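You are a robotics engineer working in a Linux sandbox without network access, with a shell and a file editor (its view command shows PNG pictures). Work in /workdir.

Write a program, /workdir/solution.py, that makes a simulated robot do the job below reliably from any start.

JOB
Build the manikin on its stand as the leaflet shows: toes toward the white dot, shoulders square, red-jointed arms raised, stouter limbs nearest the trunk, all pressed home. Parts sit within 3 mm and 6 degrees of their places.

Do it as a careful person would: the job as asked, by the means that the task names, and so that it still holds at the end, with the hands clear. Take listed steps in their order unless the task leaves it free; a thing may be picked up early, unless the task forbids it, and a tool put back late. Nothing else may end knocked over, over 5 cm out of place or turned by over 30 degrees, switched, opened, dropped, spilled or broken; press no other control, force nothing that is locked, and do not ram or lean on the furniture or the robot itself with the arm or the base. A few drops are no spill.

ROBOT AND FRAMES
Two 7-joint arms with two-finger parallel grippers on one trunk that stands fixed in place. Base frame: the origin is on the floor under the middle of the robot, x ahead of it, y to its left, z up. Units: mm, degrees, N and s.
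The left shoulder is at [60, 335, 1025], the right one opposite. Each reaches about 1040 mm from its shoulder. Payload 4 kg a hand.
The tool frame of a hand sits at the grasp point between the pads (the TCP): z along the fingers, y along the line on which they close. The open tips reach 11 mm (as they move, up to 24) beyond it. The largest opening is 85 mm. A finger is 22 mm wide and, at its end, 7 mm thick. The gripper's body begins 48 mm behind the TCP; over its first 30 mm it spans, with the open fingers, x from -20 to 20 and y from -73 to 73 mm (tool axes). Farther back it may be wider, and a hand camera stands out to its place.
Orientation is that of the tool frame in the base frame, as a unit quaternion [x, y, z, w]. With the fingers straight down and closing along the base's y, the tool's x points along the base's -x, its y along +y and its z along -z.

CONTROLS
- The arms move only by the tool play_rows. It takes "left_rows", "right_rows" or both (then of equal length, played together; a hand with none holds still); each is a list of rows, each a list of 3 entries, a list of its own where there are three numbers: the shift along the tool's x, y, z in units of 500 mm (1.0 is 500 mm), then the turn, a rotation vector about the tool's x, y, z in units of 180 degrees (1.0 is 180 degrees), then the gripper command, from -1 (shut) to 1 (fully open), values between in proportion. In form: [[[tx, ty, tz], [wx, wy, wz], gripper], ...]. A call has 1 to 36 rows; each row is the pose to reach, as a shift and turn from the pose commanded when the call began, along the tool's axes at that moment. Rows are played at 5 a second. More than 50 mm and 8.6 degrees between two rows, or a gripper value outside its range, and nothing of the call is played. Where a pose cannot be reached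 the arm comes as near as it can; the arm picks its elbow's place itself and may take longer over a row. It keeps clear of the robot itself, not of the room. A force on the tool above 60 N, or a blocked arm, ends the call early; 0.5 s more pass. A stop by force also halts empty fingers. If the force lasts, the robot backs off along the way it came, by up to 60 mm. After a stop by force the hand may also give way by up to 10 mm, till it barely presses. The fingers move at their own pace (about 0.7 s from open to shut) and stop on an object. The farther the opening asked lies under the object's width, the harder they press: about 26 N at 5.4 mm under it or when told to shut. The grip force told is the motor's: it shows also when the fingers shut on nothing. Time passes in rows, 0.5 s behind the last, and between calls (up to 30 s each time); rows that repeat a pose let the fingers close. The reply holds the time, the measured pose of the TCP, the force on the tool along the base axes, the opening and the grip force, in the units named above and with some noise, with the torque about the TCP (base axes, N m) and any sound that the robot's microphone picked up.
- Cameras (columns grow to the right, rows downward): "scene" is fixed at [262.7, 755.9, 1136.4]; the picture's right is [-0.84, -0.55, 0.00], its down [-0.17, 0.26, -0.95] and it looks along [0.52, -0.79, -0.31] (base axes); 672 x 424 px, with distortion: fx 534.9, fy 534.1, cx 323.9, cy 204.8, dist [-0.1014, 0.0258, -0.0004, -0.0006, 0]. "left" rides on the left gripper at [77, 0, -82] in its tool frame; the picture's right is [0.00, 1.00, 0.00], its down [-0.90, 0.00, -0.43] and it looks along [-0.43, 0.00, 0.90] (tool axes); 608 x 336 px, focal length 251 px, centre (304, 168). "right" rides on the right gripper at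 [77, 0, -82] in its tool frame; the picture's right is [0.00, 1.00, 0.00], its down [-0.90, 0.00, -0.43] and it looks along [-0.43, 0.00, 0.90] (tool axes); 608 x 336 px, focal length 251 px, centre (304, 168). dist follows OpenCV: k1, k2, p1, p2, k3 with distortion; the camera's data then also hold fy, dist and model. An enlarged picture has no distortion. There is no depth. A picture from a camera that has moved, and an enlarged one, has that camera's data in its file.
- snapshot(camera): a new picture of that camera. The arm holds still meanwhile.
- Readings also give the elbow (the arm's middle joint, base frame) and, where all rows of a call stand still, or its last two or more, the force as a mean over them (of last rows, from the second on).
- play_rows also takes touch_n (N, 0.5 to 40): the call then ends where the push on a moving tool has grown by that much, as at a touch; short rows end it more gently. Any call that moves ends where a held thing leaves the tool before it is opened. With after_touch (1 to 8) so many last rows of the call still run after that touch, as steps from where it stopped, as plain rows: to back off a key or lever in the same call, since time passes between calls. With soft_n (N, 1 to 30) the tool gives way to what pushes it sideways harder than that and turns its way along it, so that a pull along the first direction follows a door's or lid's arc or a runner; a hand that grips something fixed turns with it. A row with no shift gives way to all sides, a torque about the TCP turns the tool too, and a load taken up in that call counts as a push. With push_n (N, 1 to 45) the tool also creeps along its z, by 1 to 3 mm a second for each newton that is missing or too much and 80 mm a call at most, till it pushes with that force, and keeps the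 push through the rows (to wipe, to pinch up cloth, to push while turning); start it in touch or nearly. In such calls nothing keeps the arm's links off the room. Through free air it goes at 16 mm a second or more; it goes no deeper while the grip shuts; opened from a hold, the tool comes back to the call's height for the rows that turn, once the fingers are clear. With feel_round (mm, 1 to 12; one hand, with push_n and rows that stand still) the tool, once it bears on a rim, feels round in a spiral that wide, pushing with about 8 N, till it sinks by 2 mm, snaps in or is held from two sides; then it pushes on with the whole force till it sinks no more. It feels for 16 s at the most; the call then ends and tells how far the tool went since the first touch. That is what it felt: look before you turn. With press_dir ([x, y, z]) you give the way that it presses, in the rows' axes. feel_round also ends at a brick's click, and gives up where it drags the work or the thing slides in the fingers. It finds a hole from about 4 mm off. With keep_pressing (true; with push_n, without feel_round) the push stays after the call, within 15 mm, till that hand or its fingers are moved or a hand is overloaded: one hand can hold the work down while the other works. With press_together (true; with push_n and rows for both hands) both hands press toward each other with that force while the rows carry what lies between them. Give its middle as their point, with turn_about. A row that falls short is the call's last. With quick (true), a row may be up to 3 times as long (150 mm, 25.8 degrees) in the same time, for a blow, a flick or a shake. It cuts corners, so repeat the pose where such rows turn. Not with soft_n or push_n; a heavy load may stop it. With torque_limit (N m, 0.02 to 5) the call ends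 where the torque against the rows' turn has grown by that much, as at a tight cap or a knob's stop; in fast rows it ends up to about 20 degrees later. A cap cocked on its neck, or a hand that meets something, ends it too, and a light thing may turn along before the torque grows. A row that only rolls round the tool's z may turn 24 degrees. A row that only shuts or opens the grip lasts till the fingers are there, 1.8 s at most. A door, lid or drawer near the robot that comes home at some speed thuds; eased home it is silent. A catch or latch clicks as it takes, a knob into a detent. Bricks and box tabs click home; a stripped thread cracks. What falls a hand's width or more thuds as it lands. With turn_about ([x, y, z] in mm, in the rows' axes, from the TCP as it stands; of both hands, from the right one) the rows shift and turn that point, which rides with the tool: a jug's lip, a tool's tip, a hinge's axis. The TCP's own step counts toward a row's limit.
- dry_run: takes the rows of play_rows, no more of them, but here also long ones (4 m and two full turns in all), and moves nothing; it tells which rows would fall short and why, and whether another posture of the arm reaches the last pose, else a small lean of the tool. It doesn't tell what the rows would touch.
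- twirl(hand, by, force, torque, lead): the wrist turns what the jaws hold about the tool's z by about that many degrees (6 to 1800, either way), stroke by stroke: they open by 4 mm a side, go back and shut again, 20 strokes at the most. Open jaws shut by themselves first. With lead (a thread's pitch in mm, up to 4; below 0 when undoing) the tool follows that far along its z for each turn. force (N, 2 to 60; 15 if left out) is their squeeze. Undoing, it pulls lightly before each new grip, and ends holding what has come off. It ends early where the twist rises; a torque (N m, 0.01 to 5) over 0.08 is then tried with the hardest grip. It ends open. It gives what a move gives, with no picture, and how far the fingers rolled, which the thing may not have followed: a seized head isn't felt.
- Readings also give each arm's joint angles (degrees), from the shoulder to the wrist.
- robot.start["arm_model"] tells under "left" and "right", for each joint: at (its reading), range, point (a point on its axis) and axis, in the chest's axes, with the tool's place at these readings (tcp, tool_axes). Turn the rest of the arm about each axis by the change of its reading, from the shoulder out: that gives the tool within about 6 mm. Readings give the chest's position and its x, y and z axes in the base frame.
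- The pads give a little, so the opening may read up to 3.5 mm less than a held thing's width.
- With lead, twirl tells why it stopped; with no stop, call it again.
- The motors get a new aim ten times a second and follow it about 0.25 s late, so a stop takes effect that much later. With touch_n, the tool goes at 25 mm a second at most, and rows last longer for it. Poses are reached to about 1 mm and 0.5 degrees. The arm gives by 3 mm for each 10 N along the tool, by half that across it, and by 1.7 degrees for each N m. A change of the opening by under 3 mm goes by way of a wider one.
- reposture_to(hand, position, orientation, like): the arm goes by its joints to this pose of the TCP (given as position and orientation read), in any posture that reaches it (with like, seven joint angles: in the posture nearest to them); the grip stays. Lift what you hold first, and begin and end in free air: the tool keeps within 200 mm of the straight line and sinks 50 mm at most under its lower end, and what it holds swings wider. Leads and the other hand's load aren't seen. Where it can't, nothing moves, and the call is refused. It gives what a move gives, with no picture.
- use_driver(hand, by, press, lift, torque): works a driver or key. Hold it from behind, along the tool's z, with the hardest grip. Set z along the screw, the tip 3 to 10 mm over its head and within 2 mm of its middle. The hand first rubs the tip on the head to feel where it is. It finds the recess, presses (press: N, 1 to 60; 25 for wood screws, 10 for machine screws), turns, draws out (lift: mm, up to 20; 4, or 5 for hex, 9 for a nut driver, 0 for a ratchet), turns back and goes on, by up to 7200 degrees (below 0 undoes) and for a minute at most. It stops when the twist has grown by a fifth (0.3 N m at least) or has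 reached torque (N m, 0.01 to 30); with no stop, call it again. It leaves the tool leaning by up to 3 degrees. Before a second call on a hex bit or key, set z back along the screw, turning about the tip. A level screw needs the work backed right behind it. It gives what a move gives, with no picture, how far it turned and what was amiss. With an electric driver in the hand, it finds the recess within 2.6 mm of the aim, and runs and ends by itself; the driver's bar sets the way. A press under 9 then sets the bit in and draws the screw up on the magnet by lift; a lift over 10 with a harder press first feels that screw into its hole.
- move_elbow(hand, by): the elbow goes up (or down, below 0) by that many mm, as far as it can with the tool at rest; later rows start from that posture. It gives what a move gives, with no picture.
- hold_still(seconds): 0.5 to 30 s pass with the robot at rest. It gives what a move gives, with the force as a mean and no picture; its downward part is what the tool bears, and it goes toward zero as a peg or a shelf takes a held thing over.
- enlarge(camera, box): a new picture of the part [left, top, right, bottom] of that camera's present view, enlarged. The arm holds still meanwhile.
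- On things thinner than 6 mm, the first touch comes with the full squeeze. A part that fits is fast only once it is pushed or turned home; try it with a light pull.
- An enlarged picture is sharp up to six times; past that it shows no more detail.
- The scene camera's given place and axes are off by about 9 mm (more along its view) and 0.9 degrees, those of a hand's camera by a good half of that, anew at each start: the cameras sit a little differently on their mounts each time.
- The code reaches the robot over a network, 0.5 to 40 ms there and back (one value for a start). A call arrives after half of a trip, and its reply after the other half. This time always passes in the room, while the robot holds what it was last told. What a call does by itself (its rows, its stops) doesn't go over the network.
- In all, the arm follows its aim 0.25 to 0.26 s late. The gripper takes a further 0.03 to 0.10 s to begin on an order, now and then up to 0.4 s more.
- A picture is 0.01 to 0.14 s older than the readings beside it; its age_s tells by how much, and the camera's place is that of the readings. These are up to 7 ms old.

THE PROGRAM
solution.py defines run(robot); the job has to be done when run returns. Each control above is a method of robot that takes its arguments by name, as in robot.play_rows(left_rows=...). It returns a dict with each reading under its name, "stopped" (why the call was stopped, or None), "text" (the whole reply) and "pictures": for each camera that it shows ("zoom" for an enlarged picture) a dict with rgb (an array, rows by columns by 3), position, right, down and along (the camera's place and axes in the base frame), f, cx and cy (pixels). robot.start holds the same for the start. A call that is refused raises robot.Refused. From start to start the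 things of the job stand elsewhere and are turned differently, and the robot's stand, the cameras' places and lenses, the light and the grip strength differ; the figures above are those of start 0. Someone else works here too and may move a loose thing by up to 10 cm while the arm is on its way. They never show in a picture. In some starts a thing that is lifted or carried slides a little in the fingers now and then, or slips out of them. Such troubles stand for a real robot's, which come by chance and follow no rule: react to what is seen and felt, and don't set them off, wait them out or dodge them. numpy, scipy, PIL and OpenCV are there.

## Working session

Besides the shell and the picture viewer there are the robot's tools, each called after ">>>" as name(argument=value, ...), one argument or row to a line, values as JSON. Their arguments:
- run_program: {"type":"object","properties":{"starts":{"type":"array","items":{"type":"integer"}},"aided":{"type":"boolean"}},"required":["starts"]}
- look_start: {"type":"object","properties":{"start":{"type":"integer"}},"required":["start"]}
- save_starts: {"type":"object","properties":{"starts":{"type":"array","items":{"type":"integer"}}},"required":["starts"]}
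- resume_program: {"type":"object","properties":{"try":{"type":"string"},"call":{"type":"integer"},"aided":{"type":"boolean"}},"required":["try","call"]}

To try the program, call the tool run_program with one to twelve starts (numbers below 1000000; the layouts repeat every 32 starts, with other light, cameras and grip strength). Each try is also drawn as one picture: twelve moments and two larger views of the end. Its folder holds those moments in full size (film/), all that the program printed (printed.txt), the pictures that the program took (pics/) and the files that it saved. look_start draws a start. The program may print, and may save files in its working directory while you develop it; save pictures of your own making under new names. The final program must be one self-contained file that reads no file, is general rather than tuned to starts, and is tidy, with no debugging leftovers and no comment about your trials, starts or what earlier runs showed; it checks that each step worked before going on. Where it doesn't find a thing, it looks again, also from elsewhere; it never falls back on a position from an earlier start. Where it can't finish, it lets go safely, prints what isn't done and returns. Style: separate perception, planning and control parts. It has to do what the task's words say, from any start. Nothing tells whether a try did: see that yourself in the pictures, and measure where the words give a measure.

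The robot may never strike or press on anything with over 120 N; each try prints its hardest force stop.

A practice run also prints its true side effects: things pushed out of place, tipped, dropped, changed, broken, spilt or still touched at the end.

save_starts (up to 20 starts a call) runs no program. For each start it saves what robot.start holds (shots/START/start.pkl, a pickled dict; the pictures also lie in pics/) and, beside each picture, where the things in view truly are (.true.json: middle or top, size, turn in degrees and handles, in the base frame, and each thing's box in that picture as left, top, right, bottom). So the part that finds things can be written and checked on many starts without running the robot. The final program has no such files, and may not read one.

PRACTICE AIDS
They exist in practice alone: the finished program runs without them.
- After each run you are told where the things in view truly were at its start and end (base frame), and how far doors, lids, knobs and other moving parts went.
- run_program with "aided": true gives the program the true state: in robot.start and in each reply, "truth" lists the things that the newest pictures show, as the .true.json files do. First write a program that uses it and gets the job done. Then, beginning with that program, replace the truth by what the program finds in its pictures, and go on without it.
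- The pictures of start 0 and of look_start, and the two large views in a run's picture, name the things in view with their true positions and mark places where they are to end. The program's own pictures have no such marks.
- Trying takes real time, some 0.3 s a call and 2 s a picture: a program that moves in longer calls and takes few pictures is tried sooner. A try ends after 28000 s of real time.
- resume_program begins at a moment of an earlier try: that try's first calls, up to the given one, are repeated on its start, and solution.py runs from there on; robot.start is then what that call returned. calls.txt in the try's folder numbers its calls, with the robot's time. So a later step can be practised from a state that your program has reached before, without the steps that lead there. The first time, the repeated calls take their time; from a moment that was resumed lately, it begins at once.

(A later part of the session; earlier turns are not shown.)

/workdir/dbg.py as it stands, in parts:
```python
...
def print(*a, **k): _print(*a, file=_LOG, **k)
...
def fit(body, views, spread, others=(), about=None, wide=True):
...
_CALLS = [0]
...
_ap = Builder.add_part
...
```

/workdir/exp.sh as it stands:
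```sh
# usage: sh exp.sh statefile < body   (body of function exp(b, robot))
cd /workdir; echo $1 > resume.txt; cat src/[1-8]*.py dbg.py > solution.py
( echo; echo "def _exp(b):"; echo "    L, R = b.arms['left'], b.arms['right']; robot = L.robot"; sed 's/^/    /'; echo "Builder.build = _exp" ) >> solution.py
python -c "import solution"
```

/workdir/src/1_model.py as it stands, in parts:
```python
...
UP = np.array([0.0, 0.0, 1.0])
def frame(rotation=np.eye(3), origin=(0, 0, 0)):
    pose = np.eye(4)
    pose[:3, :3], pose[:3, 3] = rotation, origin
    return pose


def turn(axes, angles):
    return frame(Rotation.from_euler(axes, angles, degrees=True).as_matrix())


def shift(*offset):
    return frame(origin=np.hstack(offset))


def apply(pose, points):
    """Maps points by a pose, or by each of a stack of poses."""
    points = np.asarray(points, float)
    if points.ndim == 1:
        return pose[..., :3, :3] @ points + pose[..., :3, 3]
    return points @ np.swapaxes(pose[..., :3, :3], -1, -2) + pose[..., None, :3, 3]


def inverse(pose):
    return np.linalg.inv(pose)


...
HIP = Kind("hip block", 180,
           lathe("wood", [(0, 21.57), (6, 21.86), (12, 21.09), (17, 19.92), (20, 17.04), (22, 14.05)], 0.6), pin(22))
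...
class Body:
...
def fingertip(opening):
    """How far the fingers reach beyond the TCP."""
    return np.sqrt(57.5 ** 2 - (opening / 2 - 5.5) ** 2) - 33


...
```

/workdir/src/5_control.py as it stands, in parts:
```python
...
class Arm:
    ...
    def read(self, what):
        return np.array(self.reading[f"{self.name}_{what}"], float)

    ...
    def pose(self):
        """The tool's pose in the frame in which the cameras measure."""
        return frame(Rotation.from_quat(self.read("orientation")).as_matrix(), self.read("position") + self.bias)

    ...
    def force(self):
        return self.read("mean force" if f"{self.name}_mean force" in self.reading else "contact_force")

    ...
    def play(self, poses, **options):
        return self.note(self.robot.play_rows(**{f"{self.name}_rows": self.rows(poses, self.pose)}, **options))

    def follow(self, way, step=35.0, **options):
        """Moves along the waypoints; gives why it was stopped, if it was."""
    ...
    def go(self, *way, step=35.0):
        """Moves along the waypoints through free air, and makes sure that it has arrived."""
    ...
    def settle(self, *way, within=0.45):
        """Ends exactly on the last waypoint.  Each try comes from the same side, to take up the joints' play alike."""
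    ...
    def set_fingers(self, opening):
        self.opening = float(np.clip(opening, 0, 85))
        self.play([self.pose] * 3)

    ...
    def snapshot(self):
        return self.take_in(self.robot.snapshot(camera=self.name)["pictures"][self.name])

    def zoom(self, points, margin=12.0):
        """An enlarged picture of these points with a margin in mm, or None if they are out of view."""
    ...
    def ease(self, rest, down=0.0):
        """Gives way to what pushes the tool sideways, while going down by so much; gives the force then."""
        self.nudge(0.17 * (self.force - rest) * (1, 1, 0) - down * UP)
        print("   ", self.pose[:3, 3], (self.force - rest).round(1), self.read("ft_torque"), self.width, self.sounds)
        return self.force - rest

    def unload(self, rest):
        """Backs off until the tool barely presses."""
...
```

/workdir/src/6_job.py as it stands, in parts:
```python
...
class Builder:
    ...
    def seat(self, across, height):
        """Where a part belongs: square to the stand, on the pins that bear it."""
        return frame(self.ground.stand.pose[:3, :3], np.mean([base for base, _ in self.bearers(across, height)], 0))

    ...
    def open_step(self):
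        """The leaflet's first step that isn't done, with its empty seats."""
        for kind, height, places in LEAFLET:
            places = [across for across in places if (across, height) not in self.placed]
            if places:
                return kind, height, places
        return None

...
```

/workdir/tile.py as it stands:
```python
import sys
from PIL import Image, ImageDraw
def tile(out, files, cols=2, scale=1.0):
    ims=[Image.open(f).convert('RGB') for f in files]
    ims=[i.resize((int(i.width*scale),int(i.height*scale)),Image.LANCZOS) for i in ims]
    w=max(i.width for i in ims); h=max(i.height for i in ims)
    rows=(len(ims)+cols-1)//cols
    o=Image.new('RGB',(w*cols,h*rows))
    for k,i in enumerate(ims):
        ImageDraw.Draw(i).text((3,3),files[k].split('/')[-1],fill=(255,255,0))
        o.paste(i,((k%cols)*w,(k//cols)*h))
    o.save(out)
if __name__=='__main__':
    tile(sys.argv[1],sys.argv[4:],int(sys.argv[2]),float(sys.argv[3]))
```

```bash
cd /workdir; for s in 0 1; do echo "== $s"; grep -v "^  id\|STATE" runs/017_start$s/log.txt | cut -c1-130 | grep -B7 SETBACK; done; for s in 3 6; do echo "== $s"; grep -v "^  id\|STATE" runs/017_start$s/log.txt | cut -c1-130 | sed -n '/PLAN hip/,/SETBACK/p' | head -42; done; grep SETBACK runs/017_start?/log.txt
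```

```text
== 0
PLAN foot right at [ 692. -206.  755.] az -5 -21 lean 45 w 14.4 cost 1.8 3.0
  fit1 pick foot [-0.34 -0.28 -0.02 -0.    0.   -0.01] [1.] at [ 698.89 -207.32  748.65] tilt 0.0
  fit2 pick foot [ 0.24 -0.07 -0.    0.    0.    0.06] [1.] at [ 699.13 -207.38  748.65] tilt 0.0
  fingers right 0 13.1 25.7 [ 0.17 -0.04  0.21] [ -12.   64.  -49.  109.  129.   56. -123.] 118.5
  fit3 see_bearers stand [-0.44 -0.42 -0.13  0.14  0.13  0.  ] [0.95] at [769.68 -34.05 757.58] tilt 0.2
  fit4 see_held foot [-0.38  0.54  0.05 -0.1   2.85  0.06] [0.91 0.  ] at [741.17 -36.61 770.79] tilt 2.9
  fit5 see_held foot [-0.97  0.81 -2.69  0.38  4.59 -0.78] [0.86 0.04] at [741.81 -37.21 768.1 ] tilt 4.6
SETBACK the foot is not seen in the fingers
== 1
PLAN shin right at [ 757. -217.  771.] az 10 18 lean 45 w 14.4 cost 0.0 0.1
  fit13 pick shin [ 0.92 -0.    0.03  0.    0.    0.  ] [1.] at [ 757.61 -217.24  748.54] tilt 0.0
  fit14 pick shin [0.11 0.12 0.04 0.   0.   0.  ] [0.98] at [ 757.72 -217.13  748.58] tilt 0.0
  fingers right 0 13.5 28.4 [-0.34 -0.16  0.08] [ -20.   64.  -49.   99.  130.   36. -101.] 175.7
  fit15 see_bearers foot [-0.3  -0.17 -0.   -0.01  0.01  0.  ] [0.98] at [760.92 -69.39 757.32] tilt 0.7
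  fit16 see_held shin [ 0.57 -0.02 -0.36 -1.06 -0.24 -0.  ] [0.45 0.94] at [734.91 -74.68 781.94] tilt 1.4
  fit17 see_held shin [ 0.57 -0.07 -0.29 -1.4  -0.24 -0.  ] [0.49 0.95] at [734.84 -74.46 782.02] tilt 1.7
SETBACK the shin is not seen in the fingers
== 3
PLAN hip block left at [759. 275. 760.] az 14 -0 lean 45 w 43.7 cost 1.2 2.7
  fit39 pick hip block [ 0.28  0.11  0.04 -0.    0.    0.24] [0.96] at [759.75 275.31 748.88] tilt 0.0
  fit40 pick hip block [ 0.12  0.24  0.11 -0.    0.    0.1 ] [0.92] at [759.86 275.55 748.99] tilt 0.0
  fingers left 0 41.1 33.5 [-0.06 -0.15  0.03] [ -12.   64.  -43.   96.  120.   50. -117.] 306.0
  fit41 see_bearers thigh [-0.64 -0.52 -0.05  0.    0.04 -0.  ] [0.93] at [743.38 -42.66 815.04] tilt 0.3
  fit42 see_bearers thigh [-0.56 -0.57 -0.03 -0.04 -0.05  0.  ] [0.93] at [743.21 -67.92 815.11] tilt 0.5
  fit43 see_held hip block [-0.17 -0.12 -0.44 -0.39 -3.57  0.01] [0.82 1.  ] at [716.71 -55.   880.91] tilt 3.9
  fit44 see_bearers thigh [ 0.07  0.21 -0.1  -0.01  0.03  0.  ] [0.98 0.91] at [743.44 -42.45 814.95] tilt 0.4
  fit45 see_bearers thigh [ 0.13  0.33 -0.08 -0.03 -0.04 -0.  ] [1.   0.95] at [743.36 -67.6  815.03] tilt 0.5
  seat [734.8  -55.14 886.61] [-0.01  0.1  16.24]
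   >> left 322.7 follow stopped in row 14 (left hand): the force on the tool changed by as much as was asked; the commanded pose n
    [734.39 -55.33 886.45] [ 0.3 -0.1  2.1] [ 0.06 -0.01 -0.01] 41.1 
    [734.59 -55.43 886.45] [0.2 0.2 4.7] [0.06 0.   0.01] 41.1 
    [735.09 -55.33 886.25] [-0.1  0.3  6.4] [0.1 0.  0. ] 41.1 
    [735.09 -55.03 886.15] [-0.1  0.   8.4] [ 0.11 -0.01  0.01] 41.1 
    [735.79 -55.53 885.95] [-0.4  0.6 11.2] [ 0.12 -0.08 -0.02] 41.1 
    [735.79 -55.43 885.85] [-0.   0.2 14. ] [ 0.04 -0.13  0.02] 41.1 
    [736.29 -55.63 885.65] [-0.6  0.9 16.8] [-0.03 -0.21  0.  ] 41.1 
    [736.69 -55.73 883.85] [-0.7  1.  18. ] [ 0.01 -0.13  0.  ] 41.1 
    [736.49 -55.53 883.65] [-0.1  0.8 20.8] [ 0.07 -0.19 -0.01] 41.1 
    [737.09 -55.43 883.25] [-0.7  1.2 23.2] [ 0.13 -0.19  0.  ] 41.1 
    [737.19 -55.13 883.05] [-0.7  0.4 25.1] [ 0.18 -0.26  0.  ] 41.1 
    [737.19 -55.23 883.05] [-0.2  0.4 21.7] [ 0.14 -0.24  0.  ] 41.1 
    [736.09 -54.83 882.85] [ 0.7  0.  16.8] [ 0.1  -0.24 -0.02] 41.1 
    [736.09 -54.73 882.95] [ 0.6 -0.2 11.5] [ 0.1  -0.16 -0.02] 41.1 
    [734.99 -54.73 883.35] [ 0.8 -0.1  7.3] [ 0.03 -0.13 -0.03] 41.1 
    [734.49 -54.23 883.55] [ 1.6 -0.3  2.8] [-0.03 -0.04  0.  ] 41.1 
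    [734.59 -54.33 883.55] [ 1.3 -0.3  1.7] [-0.02 -0.03 -0.01] 41.1 
  fit46 see_held hip block [ 0.97 -0.39  2.81 -0.58 -2.36 -1.22] [0.8  0.98] at [715.97 -53.62 884.1 ] tilt 2.7
  fit47 see_bearers thigh [ 0.16  0.43 -0.19 -0.01  0.06 -0.  ] [1.   0.97] at [743.58 -42.02 814.76] tilt 0.4
  fit48 see_bearers thigh [ 0.23  0.44 -0.13 -0.02 -0.03 -0.  ] [0.95 0.98] at [743.6  -67.17 814.89] tilt 0.5
  seat [735.36 -55.14 883.31] [ 0.06 -0.25 15.63]
    [735.52 -54.89 883.74] [-0.4  0.9  3.3] [ 0.07 -0.02 -0.02] 41.1 
    [735.62 -54.99 883.64] [-0.4  0.6  4.2] [ 0.12  0.   -0.02] 41.1 
    [735.82 -54.89 883.54] [-1.   1.2  6.2] [ 0.13 -0.03  0.02] 41.1 
    [735.92 -54.49 883.44] [-0.5  0.6  8.2] [ 0.14 -0.05 -0.01] 41.1 
    [735.32 -55.09 883.34] [-0.7  1.4 11.2] [ 0.22 -0.07  0.02] 41.1 
    [735.72 -55.29 883.34] [-1.3  1.3 14. ] [ 0.3  -0.05  0.05] 41.1 
    [735.82 -54.89 883.14] [-1.3  1.4 16.6] [ 0.35 -0.09  0.01] 41.1 
    [736.72 -54.69 882.84] [-1.7  1.5 19.8] [ 0.38 -0.09  0.05] 41.1 
    [736.52 -54.49 882.74] [-1.   1.3 22.7] [ 0.43 -0.17  0.03] 41.1 
    [736.82 -54.49 882.64] [-1.5  1.3 25.3] [ 0.47 -0.18  0.  ] 41.1 
== 6
PLAN hip block left at [757. 285. 760.] az 14 14 lean 45 w 43.7 cost 1.2 2.7
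  fit38 pick hip block [-0.5   0.33  0.   -0.    0.   -0.28] [0.98] at [756.34 284.86 748.83] tilt 0.0
  fit39 pick hip block [-0.05  0.23  0.09 -0.    0.    0.05] [0.97] at [756.3  285.08 748.92] tilt 0.0
  fingers left 0 40.7 23.8 [-0.25 -0.22  0.24] [ -13.   63.  -41.   98.  123.   49. -120.] 317.8
  fit40 see_bearers thigh [ 0.04 -0.15  0.04 -0.03 -0.02  0.  ] [0.87] at [762.1   19.96 815.21] tilt 0.2
  fit41 see_bearers thigh [-0.09  0.16  0.05 -0.02 -0.01  0.  ] [0.92] at [756.28  44.95 815.03] tilt 0.4
  fit42 see_held hip block [-0.43 -0.29  1.09 -0.2  -0.06  0.12] [0.99] at [732.98  26.83 882.2 ] tilt 0.2
  fit43 see_bearers thigh [ 0.07  0.41 -0.13 -0.01 -0.02  0.  ] [1.   0.92] at [762.18  20.36 815.07] tilt 0.2
  fit44 see_bearers thigh [-0.01  0.12 -0.02 -0.02 -0.01 -0.  ] [1.   0.92] at [756.27  45.06 815.01] tilt 0.4
  seat [751.45  30.37 885.63] [ 0.43  0.09 16.96]
   >> left 334.8 follow stopped in row 14 (left hand): the force on the tool changed by as much as was asked; the commanded pose n
    [751.28  30.86 886.88] [-0.8 -0.3  3.4] [ 0.04 -0.01  0.  ] 40.7 
    [751.58  30.66 886.78] [-0.8 -0.2  5.9] [0.08 0.03 0.02] 40.7 
    [752.08  30.56 886.68] [-0.7 -0.1  7.6] [0.14 0.   0.02] 40.7 
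    [752.28  30.36 886.58] [-0.9  0.9  9.3] [ 0.15 -0.03  0.01] 40.7 
    [752.38  30.56 886.48] [-1.   0.3 12. ] [ 0.06 -0.09  0.01] 40.7 
    [751.78  30.46 886.28] [-0.7  0.1 14.9] [ 0.04 -0.14  0.02] 40.7 
    [752.78  30.26 884.38] [-1.3  1.3 15.8] [ 0.07 -0.1  -0.02] 40.7 
    [752.68  30.86 883.68] [-1.1  0.7 18.7] [ 0.16 -0.08  0.04] 40.7 
    [753.08  30.96 883.48] [-1.8  0.7 21.1] [ 0.19 -0.1   0.01] 40.7 
    [753.18  30.86 883.08] [-1.9  0.9 24.2] [ 0.23 -0.13  0.03] 40.7 
    [752.18  31.36 882.98] [-0.4 -0.2 19.9] [ 0.14 -0.14 -0.02] 40.7 
    [751.58  31.06 883.18] [ 0.4  0.5 14.7] [ 0.05 -0.15  0.  ] 40.7 
    [751.48  30.76 883.28] [0.2 0.1 9.9] [ 0.02 -0.11  0.05] 40.7 
    [750.68  31.36 883.48] [ 1.2 -0.7  4.5] [ 0.01 -0.09 -0.03] 40.7 
    [750.88  31.16 883.48] [ 0.7 -0.6  3.1] [-0.06 -0.06  0.02] 40.7 
    [750.48  31.36 883.68] [ 1.1 -1.3  0.4] [-0.02  0.01 -0.03] 40.7 
    [750.78  31.26 883.78] [ 0.6 -0.4  0.4] [-0.04  0.   -0.03] 40.7 
  fit45 see_held hip block [ 0.13 -0.04  3.4  -0.26 -0.23 -0.14] [0.98] at [733.75  25.09 884.93] tilt 0.4
  fit46 see_bearers thigh [ 0.04  0.25 -0.01 -0.01 -0.02 -0.  ] [1.   0.92] at [762.22  20.62 815.06] tilt 0.2
  fit47 see_bearers thigh [-0.08  0.24 -0.   -0.02 -0.03 -0.  ] [0.99 0.96] at [756.2   45.29 815.01] tilt 0.4
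  seat [751.49  30.63 882.19] [ 0.77 -0.   15.41]
    [752.26  30.03 883.69] [-1.   0.8  4. ] [ 0.1   0.03 -0.02] 40.7 
    [751.96  30.13 883.49] [-0.8  0.8  6. ] [ 0.07 -0.01  0.01] 40.7 
    [752.06  30.03 883.49] [-0.9  1.2  8.7] [ 0.05  0.03 -0.01] 40.7 
    [751.76  30.33 883.39] [-0.6  0.9 10.5] [0.09 0.   0.02] 40.7 
    [751.86  30.13 883.19] [-1.3  0.8 13.6] [ 0.08 -0.06 -0.02] 40.7 
    [752.26  30.03 883.09] [-1.9  1.3 17.8] [ 0.1  -0.01  0.04] 40.7 
    [752.86  30.23 882.99] [-2.4  1.5 19.9] [ 0.14 -0.02  0.05] 40.7 
    [752.56  30.63 882.79] [-1.5  1.  23.2] [ 0.21 -0.05  0.07] 40.7 
    [752.76  30.73 881.29] [-1.2  1.4 24.8] [ 0.25 -0.14  0.07] 40.7 
    [752.56  31.03 881.29] [-0.7  0.3 19. ] [ 0.14 -0.17  0.  ] 40.7 
runs/017_start0/log.txt:SETBACK the foot is not seen in the fingers
runs/017_start1/log.txt:SETBACK the shin is not seen in the fingers
runs/017_start2/log.txt:SETBACK the hip block does not snap in
runs/017_start3/log.txt:SETBACK the hip block does not snap in
runs/017_start4/log.txt:SETBACK the hip block does not snap in
runs/017_start5/log.txt:SETBACK the right arm was stopped: stopped in row 8 (right hand): the held thing left the tool; the commanded pose is now the measured one
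runs/017_start5/log.txt:SETBACK the hip block does not snap in
runs/017_start6/log.txt:SETBACK the figure is not where it was
runs/017_start7/log.txt:SETBACK the foot is not where it was
runs/017_start7/log.txt:SETBACK the hip block is not seen in the fingers
```

```bash
cd /workdir && grep STATE runs/017_start6/log.txt | tail -1; grep -B2 -A2 "334.8" runs/017_start6/calls.txt; sh exp.sh /workdir/runs/017_start6/$(ls runs/017_start6 | grep state | tail -1) <<'E'
L.opening = 0; R.opening = 20
L.snapshot(); z = np.zeros(3)
while L.force[2] < 7: L.ease(z, 2)
c = shift(759.2, 32.7, 861) @ turn('z', 14)
for name, ax, seq in (('roll', 'x', (.7, .7, .7, -.7, -.7, -.7, -.7, -.7, -.7, .7, .7, .7)), ('pitch', 'y', (1.5, 1.5, -1.5, -1.5, -1.5, -1.5, 1.5, 1.5)), ('yaw', 'z', (1.5, -1.5, -1.5, 1.5))):
    t = 0
    for d in seq:
        t += d
        L.play([c @ turn(ax, d) @ inverse(c) @ L.pose] * 4)
        print(name, round(t, 1), L.pose[:3, 3], L.force, L.read('ft_torque'), L.sounds)
        if L.sounds: return
E
```

```text
STATE 198 6
217 330.2 s play_rows
218 331.5 s play_rows
219 334.8 s play_rows
220 336.1 s play_rows
221 337.4 s play_rows
```

>>> resume_program(
  try="017_start6",
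  call=219,
)

```text
start 6: the program ran to its end; ended at 361 s after 22 calls; force stops 0; side effects: mk hips is still touched; picture: runs/018_start6/film.png
truly, at the start (base frame, mm): manikin stand middle [753.0, 32.0, 753.0], turned -76.0 degrees; manikin hip block middle [757.0, 285.0, 764.0], turned -76.0 degrees; manikin foot middle [684.0, 216.0, 759.0], turned -76.0 degrees; manikin shin middle [778.0, 198.0, 775.0], turned -76.0 degrees; manikin thigh middle [735.0, 373.0, 779.0], turned -76.0 degrees; manikin foot middle [675.0, -207.0, 759.0], turned -87.0 degrees; manikin shin middle [763.0, -212.0, 775.0], turned -87.0 degrees; manikin thigh middle [773.0, -392.0, 779.0], turned -87.0 degrees; manikin waist ball middle [667.0, 314.0, 760.0], turned -76.0 degrees; manikin chest middle [768.0, -302.0, 772.0], turned -87.0 degrees; manikin head middle [691.0, -357.0, 767.0], turned -87.0 degrees; manikin upper arm middle [703.0, 169.0, 771.0], turned -76.0 degrees; manikin forearm middle [655.0, 363.0, 768.0], turned -76.0 degrees; manikin hand middle [679.0, 266.0, 762.0], turned -76.0 degrees; manikin upper arm middle [688.0, -307.0, 771.0], turned -87.0 degrees; manikin forearm middle [693.0, -406.0, 768.0], turned -87.0 degrees
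truly, at the end (base frame, mm): manikin stand middle [753.0, 32.0, 753.0], turned -76.0 degrees; manikin hip block middle [762.0, 30.0, 838.0], turned -75.0 degrees; manikin foot middle [749.0, 43.0, 769.0], turned -71.0 degrees; manikin shin middle [841.0, 1.0, 747.0], turned -56.0 degrees; manikin thigh middle [829.0, -73.0, 750.0], turned -179.0 degrees; manikin foot middle [755.0, 19.0, 769.0], turned -75.0 degrees; manikin shin middle [762.0, 21.0, 797.0], turned -74.0 degrees; manikin thigh middle [867.0, -50.0, 749.0], turned -54.0 degrees; manikin waist ball middle [669.0, 312.0, 760.0], turned -76.0 degrees; manikin chest middle [768.0, -303.0, 772.0], turned -87.0 degrees; manikin head middle [691.0, -357.0, 767.0], turned -87.0 degrees; manikin upper arm middle [705.0, 166.0, 771.0], turned -76.0 degrees; manikin forearm middle [657.0, 360.0, 768.0], turned -76.0 degrees; manikin hand middle [681.0, 263.0, 762.0], turned -76.0 degrees; manikin upper arm middle [688.0, -307.0, 771.0], turned -87.0 degrees; manikin forearm middle [694.0, -407.0, 768.0], turned -87.0 degrees
```

```bash
cd /workdir; cat runs/018_start6/log.txt | cut -c1-160; grep -v "^  id\|STATE" runs/017_start7/log.txt | cut -c1-150 | grep -B3 -A6 "SETBACK the foot"; grep -v "^  id\|STATE" runs/017_start5/log.txt | cut -c1-150 | grep -B6 -A5 "SETBACK the right"
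```

```text
    [750.45  27.47 898.13] [-0.1  0.2 -0.1] [ 0.04  0.   -0.01] 4.1 heard: snap
    [751.45  27.67 897.03] [ 0.4 -0.  -0.3] [ 0.   -0.01  0.01] 4.1 heard: snap
    [751.45  27.67 895.13] [ 0.2  0.3 -0.2] [ 0.03 -0.01 -0.03] 4.1 heard: snap
    [751.65  27.87 893.93] [-0.  -0.1 -0.1] [ 0.   -0.03 -0.02] 4.1 heard: snap
    [750.85  28.27 891.73] [-0.   0.2 -0.2] [-0.01 -0.02  0.01] 4.1 heard: snap
    [751.15  28.47 891.03] [ 0.1 -0.2 -0.4] [0.02 0.02 0.  ] 4.1 heard: snap
    [750.95  28.27 887.83] [-0.1 -0.3 -0.4] [0.01 0.01 0.02] 4.1 heard: snap
    [750.25  27.47 884.33] [-0.   0.1 -0.2] [-0.01 -0.04  0.01] 4.1 heard: snap
    [751.15  27.97 883.43] [-0.5 -0.1 -0. ] [0.01 0.01 0.02] 4.1 heard: snap
    [751.15  27.87 881.33] [ 0.1 -0.  -0. ] [-0.02  0.04 -0.01] 4.1 heard: snap
    [751.25  27.57 879.23] [-0.4  0.2 -0.3] [-0.02  0.    0.01] 4.1 heard: snap
    [750.35  27.37 877.63] [-0.2  0.1 -0.3] [0.03 0.05 0.04] 4.1 heard: snap
    [750.55  27.17 875.53] [0.1 0.3 0.1] [ 0.   -0.02  0.  ] 4.1 heard: snap
    [751.35  27.67 873.83] [-0.1 -0.2 -0.4] [-0.06 -0.01  0.04] 4.1 heard: snap
    [751.95  28.47 872.43] [ 0.   0.2 -0.1] [0.02 0.   0.  ] 4.1 heard: snap
    [752.05  28.27 870.33] [-0.2 -0.2 -0.3] [-0.02  0.01  0.  ] 4.1 heard: snap
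    [751.75  27.67 869.43] [-0.8  0.3  2. ] [-0.02  0.    0.02] 4.1 heard: snap
    [751.65  27.87 869.33] [-0.7 -0.2  5.1] [-0.03  0.02  0.02] 4.1 heard: snap
    [751.45  27.77 869.33] [-0.1  0.5  6.3] [ 0.   -0.06  0.02] 4.1 heard: snap
    [751.65  27.67 869.33] [-0.8  0.9  8.3] [ 0.04 -0.12 -0.01] 4.1 heard: snap
roll 0.7 [751.65  27.47 869.33] [-0.6   0.25  8.43] [-0.02 -0.05  0.02] heard: snap
REAL 50 CPU 1
PLAN foot right at [ 677. -191.  755.] az -0 -19 lean 45 w 14.4 cost 1.8 4.8
  fit7 pick foot [-0.17 -0.    0.   -0.    0.    0.28] [1.] at [ 683.96 -190.89  748.7 ] tilt 0.0
  fit8 pick foot [ 0.39 -0.49 -0.    0.    0.    0.71] [0.22] at [ 684.36 -191.29  748.7 ] tilt 0.0
SETBACK the foot is not where it was
  fit9 find_figure figure [-0.41 -0.14 -0.    0.    0.    0.22] [0.98 0.97] at [757.86  15.5  757.5 ] tilt 0.2
PLAN foot right at [ 683. -199.  755.] az 76 -19 lean 45 w 14.4 cost 1.8 5.7
  fit10 pick foot [ 0.35  0.03 -0.   -0.    0.   -0.07] [1.] at [ 684.72 -192.1   748.68] tilt 0.0
  fit11 pick foot [-0.13 -0.07  0.01 -0.    0.    0.03] [1.] at [ 684.59 -192.17  748.69] tilt 0.0
  fingers right 0 13.1 22.0 [-0.48  0.2   0.03] [-23.  64. -26.  78. 148. -43. -69.] 188.2
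  fit12 see_bearers stand [ 0.41 -0.13  0.07  0.03  0.08 -0.  ] [0.98] at [758.27  15.37 757.56] tilt 0.1
  DEV foot [ 0.27 -0.52  0.41 -0.85  0.21  2.65]
PLAN shin right at [ 758. -217.  770.] az 10 21 lean 45 w 14.4 cost 0.0 0.0
  fit14 pick shin [ 0.95  0.5   0.03 -0.    0.   -0.  ] [0.96] at [ 758.85 -216.9   748.33] tilt 0.0
  fit15 pick shin [ 0.7  -0.    0.05 -0.    0.    0.  ] [0.97] at [ 759.55 -216.91  748.38] tilt 0.0
  fingers right 0 14.0 22.9 [ 0.18 -0.07  0.16] [ -19.   63.  -46.   99.  131.   33. -104.] 178.8
   >> right 182.5 follow stopped in row 8 (right hand): the held thing left the tool; the commanded pose is now the measured one ['stopped in row 8 (r
SETBACK the right arm was stopped: stopped in row 8 (right hand): the held thing left the tool; the commanded pose is now the measured one
  fit16 find_figure figure [-0.65 -0.68 -0.    0.   -0.    0.01] [0.85 0.82] at [757.08  -2.03 757.13] tilt 0.3
PLAN shin left at [772. 178. 770.] az -10 -29 lean 45 w 14.4 cost 0.0 0.1
  fit17 pick shin [ 0.61  0.03  0.03 -0.    0.    0.  ] [0.99] at [773.   177.64 748.3 ] tilt 0.0
  fit18 pick shin [ 0.32 -0.01  0.04 -0.    0.   -0.  ] [0.96] at [773.31 177.64 748.34] tilt 0.0
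  fingers left 0 14.2 22.5 [-0.04  0.13  0.08] [ -12.   63.  -44.   94.  125.   34. -102.] 217.6
```

```bash
cd /workdir && grep STATE runs/017_start3/log.txt | tail -1; grep -v "^  id\|STATE" runs/017_start5/log.txt | cut -c1-150 | grep "PLAN shin" -A3 | tail -4; cat > /tmp/e1.txt <<'E'
def ph(arm, seat):
    z = arm.force; arm.sounds = ''
    arm.follow([shift(-0.5 * UP) @ seat], step=1.5, touch_n=4)
    for _ in range(14):
        if arm.ease(z, 2)[2] > 7: break
    print('CALLS', _CALLS[0])
    c = frame(b.ground.stand.pose[:3, :3], b.seat(0, 103)[:3, 3])
    for name, ax, seq in (('roll', 'y', (.7, .7, .7, -.7, -.7, -.7, -.7, -.7, -.7, .7, .7, .7)), ('pitch', 'x', (1.5, 1.5, -1.5, -1.5, -1.5, -1.5, 1.5, 1.5)), ('yaw', 'z', (1.5, -1.5, -1.5, 1.5))):
        t = 0
        for d in seq:
            t += d
            L.play([c @ turn(ax, d) @ inverse(c) @ L.pose] * 4)
            print(name, round(t, 1), L.pose[:3, 3], L.force, L.read('ft_torque'), L.sounds)
            if L.sounds: raise SystemError
    raise SystemError
globals()['press_home'] = ph
_ap(b, *b.open_step())
E
sh exp.sh /workdir/runs/017_start3/$(ls runs/017_start3 | grep state | tail -1) < /tmp/e1.txt
```

```text
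STATE 186 6
PLAN shin left at [ 643. -154.  746.] az -4 -29 lean 45 w 14.4 cost 1.6 7.0
  fit23 pick shin [0.84 0.44 0.01 0.   0.   0.  ] [0.68] at [ 665.91 -155.04  744.28] tilt 85.7
  fit24 pick shin [-0.42 -0.68 -0.01  0.    0.   -0.  ] [0.7] at [ 665.49 -155.72  744.27] tilt 85.7
  fingers left 0 14.3 23.0 [ 0.22 -0.22  0.05] [ 36.  67. -32.  72.  92.  52.  73.] 249.8
```

>>> resume_program(
  try="017_start3",
  call=186,
)

```text
start 3: the program ran to its end; ended at 359 s after 45 calls; force stops 0; side effects: mk hips is still touched; picture: runs/019_start3/film.png
truly, at the start (base frame, mm): manikin stand middle [738.0, -55.0, 753.0], turned -90.0 degrees; manikin hip block middle [760.0, 276.0, 764.0], turned -75.0 degrees; manikin foot middle [689.0, 205.0, 759.0], turned -75.0 degrees; manikin shin middle [783.0, 189.0, 775.0], turned -75.0 degrees; manikin thigh middle [737.0, 363.0, 779.0], turned -75.0 degrees; manikin foot middle [648.0, -203.0, 759.0], turned -82.0 degrees; manikin shin middle [736.0, -200.0, 775.0], turned -82.0 degrees; manikin thigh middle [762.0, -378.0, 779.0], turned -82.0 degrees; manikin waist ball middle [670.0, 304.0, 760.0], turned -75.0 degrees; manikin chest middle [749.0, -289.0, 772.0], turned -82.0 degrees; manikin head middle [677.0, -351.0, 767.0], turned -82.0 degrees; manikin upper arm middle [708.0, 158.0, 771.0], turned -75.0 degrees; manikin forearm middle [657.0, 352.0, 768.0], turned -75.0 degrees; manikin hand middle [683.0, 255.0, 762.0], turned -75.0 degrees; manikin upper arm middle [670.0, -301.0, 771.0], turned -82.0 degrees; manikin forearm middle [684.0, -400.0, 768.0], turned -82.0 degrees
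truly, at the end (base frame, mm): manikin stand middle [739.0, -55.0, 753.0], turned -90.0 degrees; manikin hip block middle [745.0, -55.0, 876.0], turned -90.0 degrees; manikin foot middle [737.0, -42.0, 769.0], turned -90.0 degrees; manikin shin middle [745.0, -42.0, 797.0], turned -139.0 degrees; manikin thigh middle [744.0, -42.0, 846.0], turned -155.0 degrees; manikin foot middle [737.0, -67.0, 769.0], turned -89.0 degrees; manikin shin middle [745.0, -67.0, 797.0], turned -72.0 degrees; manikin thigh middle [745.0, -67.0, 846.0], turned -61.0 degrees; manikin waist ball middle [670.0, 304.0, 760.0], turned -75.0 degrees; manikin chest middle [749.0, -290.0, 772.0], turned -82.0 degrees; manikin head middle [677.0, -351.0, 767.0], turned -82.0 degrees; manikin upper arm middle [709.0, 159.0, 771.0], turned -75.0 degrees; manikin forearm middle [658.0, 352.0, 768.0], turned -75.0 degrees; manikin hand middle [683.0, 255.0, 762.0], turned -75.0 degrees; manikin upper arm middle [670.0, -301.0, 771.0], turned -82.0 degrees; manikin forearm middle [684.0, -400.0, 768.0], turned -81.0 degrees
ne 1208, in mount
    if press_home(arm, tool):
       ~~~~~~~~~~^^^^^^^^^^^
  File "solution.py", line 1392, in ph
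    raise SystemError
SystemError
```

```bash
cd /workdir; cat runs/019_start3/log.txt | cut -c1-160 | grep -v "File\|\^\|~"
```

```text
PLAN hip block left at [759. 275. 760.] az 14 -0 lean 45 w 43.7 cost 1.2 2.7
  fit1 pick hip block [ 0.09  0.14  0.04 -0.    0.    0.15] [0.95] at [759.55 275.33 748.89] tilt 0.0
  fit2 pick hip block [ 0.2   0.28  0.11 -0.    0.    0.08] [0.89] at [759.75 275.61 748.99] tilt 0.0
  fingers left 0 40.6 33.0 [-0.01 -0.08  0.05] [ -12.   64.  -43.   96.  121.   50. -118.] 305.9
  fit3 see_bearers thigh [-0.07 -0.49 -0.03  0.01  0.04 -0.  ] [0.94] at [743.95 -42.63 815.06] tilt 0.3
  fit4 see_bearers thigh [-0.   -0.56 -0.01 -0.04 -0.04  0.  ] [0.91] at [743.76 -67.9  815.13] tilt 0.5
  fit5 see_held hip block [-0.36 -0.52  0.59 -0.31 -2.67  0.24] [0.88 0.98] at [717.59 -54.13 881.11] tilt 3.1
  fit6 see_bearers thigh [-0.01  0.16 -0.08 -0.    0.   -0.  ] [1.   0.97] at [743.94 -42.46 814.98] tilt 0.3
  fit7 see_bearers thigh [-0.02  0.16 -0.02 -0.02 -0.03 -0.  ] [0.92 0.97] at [743.76 -67.75 815.11] tilt 0.5
    [734.46 -55.15 886.45] [-0.6  0.8  4.5] [ 0.05 -0.02  0.03] 40.6 
    [734.76 -54.85 886.15] [-0.8  0.4  6.2] [ 0.12 -0.05 -0.01] 40.6 
    [735.06 -54.65 886.15] [-0.3  0.7  8.3] [ 0.15 -0.04 -0.02] 40.6 
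CALLS 207
roll 0.7 [734.86 -55.15 885.85] [0.15 0.36 7.71] [ 0.12 -0.07 -0.03] 
roll 1.4 [735.56 -55.85 885.85] [-0.37  0.21  7.59] [-0.09 -0.07 -0.04] 
roll 2.1 [735.66 -56.05 885.95] [-0.2  -0.32  8.04] [-0.16 -0.06  0.04] 
roll 1.4 [735.66 -55.65 885.85] [-0.53  0.3   8.31] [-0.05 -0.02  0.  ] 
roll 0.7 [735.26 -55.35 885.85] [-0.11  0.73  7.91] [ 0.07 -0.11  0.01] 
roll -0.0 [735.76 -54.95 885.95] [-0.16 -0.09  8.24] [ 0.14 -0.06 -0.02] 
roll -0.7 [735.56 -54.65 886.25] [0.03 0.33 8.37] [ 0.13 -0.1   0.01] 
roll -1.4 [735.56 -53.95 886.65] [-0.62  0.3   8.29] [ 0.16 -0.11 -0.03] 
roll -2.1 [735.46 -53.65 886.75] [-0.38  0.    7.81] [ 0.17 -0.07  0.06] 
roll -1.4 [735.06 -53.55 886.35] [0.1  0.35 7.57] [ 0.17 -0.09 -0.02] 
roll -0.7 [735.16 -54.05 886.15] [-0.17 -0.14  7.96] [ 0.16 -0.09  0.03] 
roll -0.0 [735.06 -54.35 885.85] [ 0.08 -0.45  7.31] [ 0.09 -0.06  0.04] 
pitch 1.5 [734.46 -54.65 885.75] [0.02 0.2  7.64] [ 0.13 -0.04  0.01] 
pitch 3.0 [733.26 -54.65 885.25] [0.04 0.   7.82] [ 0.12 -0.04  0.01] 
pitch 1.5 [735.06 -55.05 885.65] [0.06 0.16 6.59] [ 0.11 -0.12 -0.02] 
pitch 0.0 [735.46 -54.75 885.85] [0.35 0.07 6.37] [ 0.08 -0.04  0.01] 
pitch -1.5 [735.76 -54.75 885.85] [ 0.09 -0.16  7.64] [ 0.13 -0.12 -0.02] 
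pitch -3.0 [736.16 -54.85 886.35] [-0.21  0.2   6.96] [ 0.1  -0.09  0.02] 
pitch -1.5 [735.06 -55.15 885.75] [-0.72  0.22  7.04] [ 0.11 -0.02 -0.02] 
pitch 0.0 [734.86 -54.85 885.55] [-0.07 -0.37  6.8 ] [ 0.04 -0.06  0.01] 
yaw 1.5 [734.86 -55.05 885.45] [ 0.08 -0.4   7.66] [ 0.06 -0.14 -0.07] 
yaw 0.0 [734.96 -54.85 885.55] [ 0.04 -0.37  6.95] [ 0.06 -0.08  0.04] 
yaw -1.5 [734.76 -54.65 885.45] [-0.42 -0.61  6.61] [ 0.06 -0.04  0.01] 
yaw 0.0 [734.86 -55.05 885.45] [ 0.04 -0.5   6.49] [ 0.06 -0.06  0.  ] 
Traceback (most recent call last):
SystemError

REAL 121 CPU 6
```

```bash
cd /workdir && cat > /tmp/e1.txt <<'E'
def ph(arm, seat):
    z = arm.force; arm.sounds = ''
    arm.follow([shift(-0.5 * UP) @ seat], step=1.5, touch_n=4)
    for _ in range(14):
        if arm.ease(z, 1.5)[2] > 4: break
    arm.unload(z)
    arm.set_fingers(48); arm.held = None
    arm.go(*[arm.pose @ shift(0, 0, -k) for k in (3, 8, 16, 30, 45)])
    c = frame(b.ground.stand.pose[:3, :3], b.seat(0, 103)[:3, 3])
    part = Body(HIP, c); pts = apply(c, HIP.points)
    fit(part, [arm.zoom(pts), R.zoom(pts)], [1, 1, 1, 2, 2, 2], b.figure + b.hands)
    arm.set_fingers(7)
    tool = frame(arm.pose[:3, :3], apply(c, (0, 0, 22))) @ shift(9.5, 0, -fingertip(7) + 1)
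    arm.settle(shift(15 * UP) @ tool, shift(4 * UP) @ tool)
    print('tool', tool[:3, 3])
    z = arm.force
    for _ in range(24):
        f = arm.ease(z, 1.5)
        if f[2] > 26 or arm.sounds: break
    v = R.zoom(pts); cv2.imwrite('a.png', v.rgb.clip(0, 255).astype(np.uint8)[..., ::-1])
    arm.unload(z)
    raise SystemError
globals()['press_home'] = ph
try: _ap(b, *b.open_step())
except SystemError: pass
E
sh exp.sh /workdir/runs/017_start3/state0186.pkl < /tmp/e1.txt
```

```text
(no output)
```

>>> resume_program(
  try="017_start3",
  call=186,
)

```text
start 3: the program ran to its end; ended at 372 s after 56 calls; force stops 0; side effects: mk hips is still touched; picture: runs/020_start3/film.png
truly, at the start (base frame, mm): manikin stand middle [738.0, -55.0, 753.0], turned -90.0 degrees; manikin hip block middle [760.0, 276.0, 764.0], turned -75.0 degrees; manikin foot middle [689.0, 205.0, 759.0], turned -75.0 degrees; manikin shin middle [783.0, 189.0, 775.0], turned -75.0 degrees; manikin thigh middle [737.0, 363.0, 779.0], turned -75.0 degrees; manikin foot middle [648.0, -203.0, 759.0], turned -82.0 degrees; manikin shin middle [736.0, -200.0, 775.0], turned -82.0 degrees; manikin thigh middle [762.0, -378.0, 779.0], turned -82.0 degrees; manikin waist ball middle [670.0, 304.0, 760.0], turned -75.0 degrees; manikin chest middle [749.0, -289.0, 772.0], turned -82.0 degrees; manikin head middle [677.0, -351.0, 767.0], turned -82.0 degrees; manikin upper arm middle [708.0, 158.0, 771.0], turned -75.0 degrees; manikin forearm middle [657.0, 352.0, 768.0], turned -75.0 degrees; manikin hand middle [683.0, 255.0, 762.0], turned -75.0 degrees; manikin upper arm middle [670.0, -301.0, 771.0], turned -82.0 degrees; manikin forearm middle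 [684.0, -400.0, 768.0], turned -82.0 degrees
truly, at the end (base frame, mm): manikin stand middle [739.0, -55.0, 753.0], turned -90.0 degrees; manikin hip block middle [744.0, -55.0, 876.0], turned -90.0 degrees; manikin foot middle [737.0, -42.0, 769.0], turned -91.0 degrees; manikin shin middle [744.0, -42.0, 797.0], turned -139.0 degrees; manikin thigh middle [744.0, -42.0, 846.0], turned -155.0 degrees; manikin foot middle [737.0, -67.0, 769.0], turned -89.0 degrees; manikin shin middle [744.0, -67.0, 797.0], turned -72.0 degrees; manikin thigh middle [744.0, -67.0, 846.0], turned -61.0 degrees; manikin waist ball middle [670.0, 304.0, 760.0], turned -75.0 degrees; manikin chest middle [749.0, -290.0, 772.0], turned -82.0 degrees; manikin head middle [677.0, -351.0, 767.0], turned -82.0 degrees; manikin upper arm middle [709.0, 159.0, 771.0], turned -75.0 degrees; manikin forearm middle [657.0, 352.0, 768.0], turned -75.0 degrees; manikin hand middle [683.0, 255.0, 762.0], turned -75.0 degrees; manikin upper arm middle [670.0, -301.0, 771.0], turned -82.0 degrees; manikin forearm middle [684.0, -400.0, 768.0], turned -81.0 degrees
```

```bash
cd /workdir; cat runs/020_start3/log.txt | cut -c1-160 | tail -n +6; python tile.py v/a.png 1 1 runs/020_start3/fit005.jpg runs/020_start3/fit008.jpg
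```

```text
  fit4 see_bearers thigh [-0.16 -0.44 -0.01 -0.04 -0.04  0.  ] [0.94] at [743.6  -67.78 815.13] tilt 0.5
  fit5 see_held hip block [-0.63 -0.42 -0.67 -0.06 -3.88  0.06] [0.87 0.98] at [717.99 -53.51 880.68] tilt 4.3
  fit6 see_bearers thigh [ 0.    0.29 -0.14  0.    0.03 -0.  ] [1.   0.99] at [743.79 -42.21 814.93] tilt 0.4
  fit7 see_bearers thigh [ 0.04  0.37 -0.15 -0.03 -0.05  0.  ] [0.94 0.93] at [743.67 -67.42 814.98] tilt 0.5
    [733.86 -54.74 886.66] [0.1 0.1 2.8] [-0.02  0.    0.02] 40.6 
    [734.06 -55.04 886.66] [-0.3 -0.2  4.5] [-0.02 -0.02  0.  ] 40.6 
    [733.96 -55.04 886.66] [-0.5  0.   2.8] [-0.06  0.   -0.01] 40.6 
    [733.56 -54.84 886.66] [ 0.4 -0.2  1.4] [-0.04 -0.01 -0.02] 40.6 
  fingers left 48 47.6 0.0 [ 0.38 -0.12 -0.09] [ 18.  63. -49.  74. 104.  60. -99.] 330.2
  fit8 ph hip block [ 0.04 -0.    0.21 -0.4   0.4  -0.03] [0.89 0.98] at [744.   -54.74 861.17] tilt 0.8
  fingers left 7 7.4 0.1 [-0.04  0.17  0.01] [  19.   58.  -50.   79.  101.   63. -101.] 334.3
tool [732.59 -54.54 905.51]
    [732.2  -54.92 907.49] [-0.1  0.  -0.2] [ 0.02 -0.02  0.01] 7.4 
    [732.1  -55.02 907.09] [-0.2  0.1  1.3] [ 0.    0.01 -0.03] 7.4 
    [732.1  -55.12 907.09] [0.2 0.2 3.1] [ 0.03 -0.05  0.01] 7.4 
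    [732.5  -54.82 906.99] [0.  0.  5.1] [-0.01 -0.03 -0.01] 7.4 
    [732.5  -55.12 906.99] [0.2 0.2 6.8] [ 0.05 -0.03  0.03] 7.4 
    [732.4  -54.82 906.69] [-0.  -0.1  8. ] [ 0.03 -0.08 -0.02] 7.4 
    [732.4  -54.72 906.69] [-0.3 -0.2  9.1] [ 0.01 -0.12  0.01] 7.4 
    [732.8  -55.02 906.69] [-0.1  0.2 10.8] [ 0.02 -0.09  0.06] 7.4 
    [733.4  -55.12 906.79] [-0.2  0.2 11.7] [ 0.03 -0.11  0.02] 7.4 
    [733.5  -55.32 906.69] [-0.6  0.8 13.5] [ 0.04 -0.14  0.06] 7.4 
    [733.2  -55.22 906.69] [ 0.   0.2 14.5] [ 0.04 -0.16  0.03] 7.4 
    [733.6  -55.22 906.69] [-0.6  0.4 16.6] [ 0.07 -0.15  0.01] 7.4 
    [733.7  -55.22 906.59] [-0.7  0.4 17.2] [ 0.07 -0.17  0.01] 7.4 
    [734.1  -55.22 906.59] [-0.8  0.5 18.6] [ 0.1  -0.22 -0.01] 7.4 
    [733.8  -55.02 906.59] [-0.7 -0.2 20.1] [ 0.06 -0.22 -0.01] 7.4 
    [733.9  -55.22 906.49] [-1.   0.5 22.2] [ 0.05 -0.23  0.02] 7.4 
    [734.1  -55.02 906.49] [-0.9  0.  22.9] [ 0.07 -0.25  0.03] 7.4 
    [733.7  -55.22 906.39] [-1.2  0.6 23.8] [ 0.11 -0.26 -0.03] 7.4 
    [733.9  -55.22 906.39] [-0.9  0.6 25.7] [ 0.09 -0.28  0.01] 7.4 
    [734.4  -55.52 906.29] [-1.3  0.7 26.9] [ 0.1  -0.29  0.01] 7.4 
    [733.3  -55.32 906.59] [-0.3  0.1 23. ] [ 0.06 -0.25  0.03] 7.4 
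    [732.6  -55.22 906.59] [ 0.  -1.  17.8] [ 0.03 -0.16  0.  ] 7.4 
    [732.1  -55.12 906.69] [ 0.4 -0.6 13.4] [ 0.04 -0.2   0.02] 7.4 
    [731.8  -55.22 906.79] [ 0.6 -0.3  8.5] [ 0.   -0.11  0.  ] 7.4 
    [731.9  -55.12 906.99] [-0.1 -0.3  3.6] [ 0.01 -0.06  0.01] 7.4 
    [731.7  -54.92 906.99] [ 0.9 -0.4  2.5] [ 0.   -0.04  0.01] 7.4 
REAL 171 CPU 6
```

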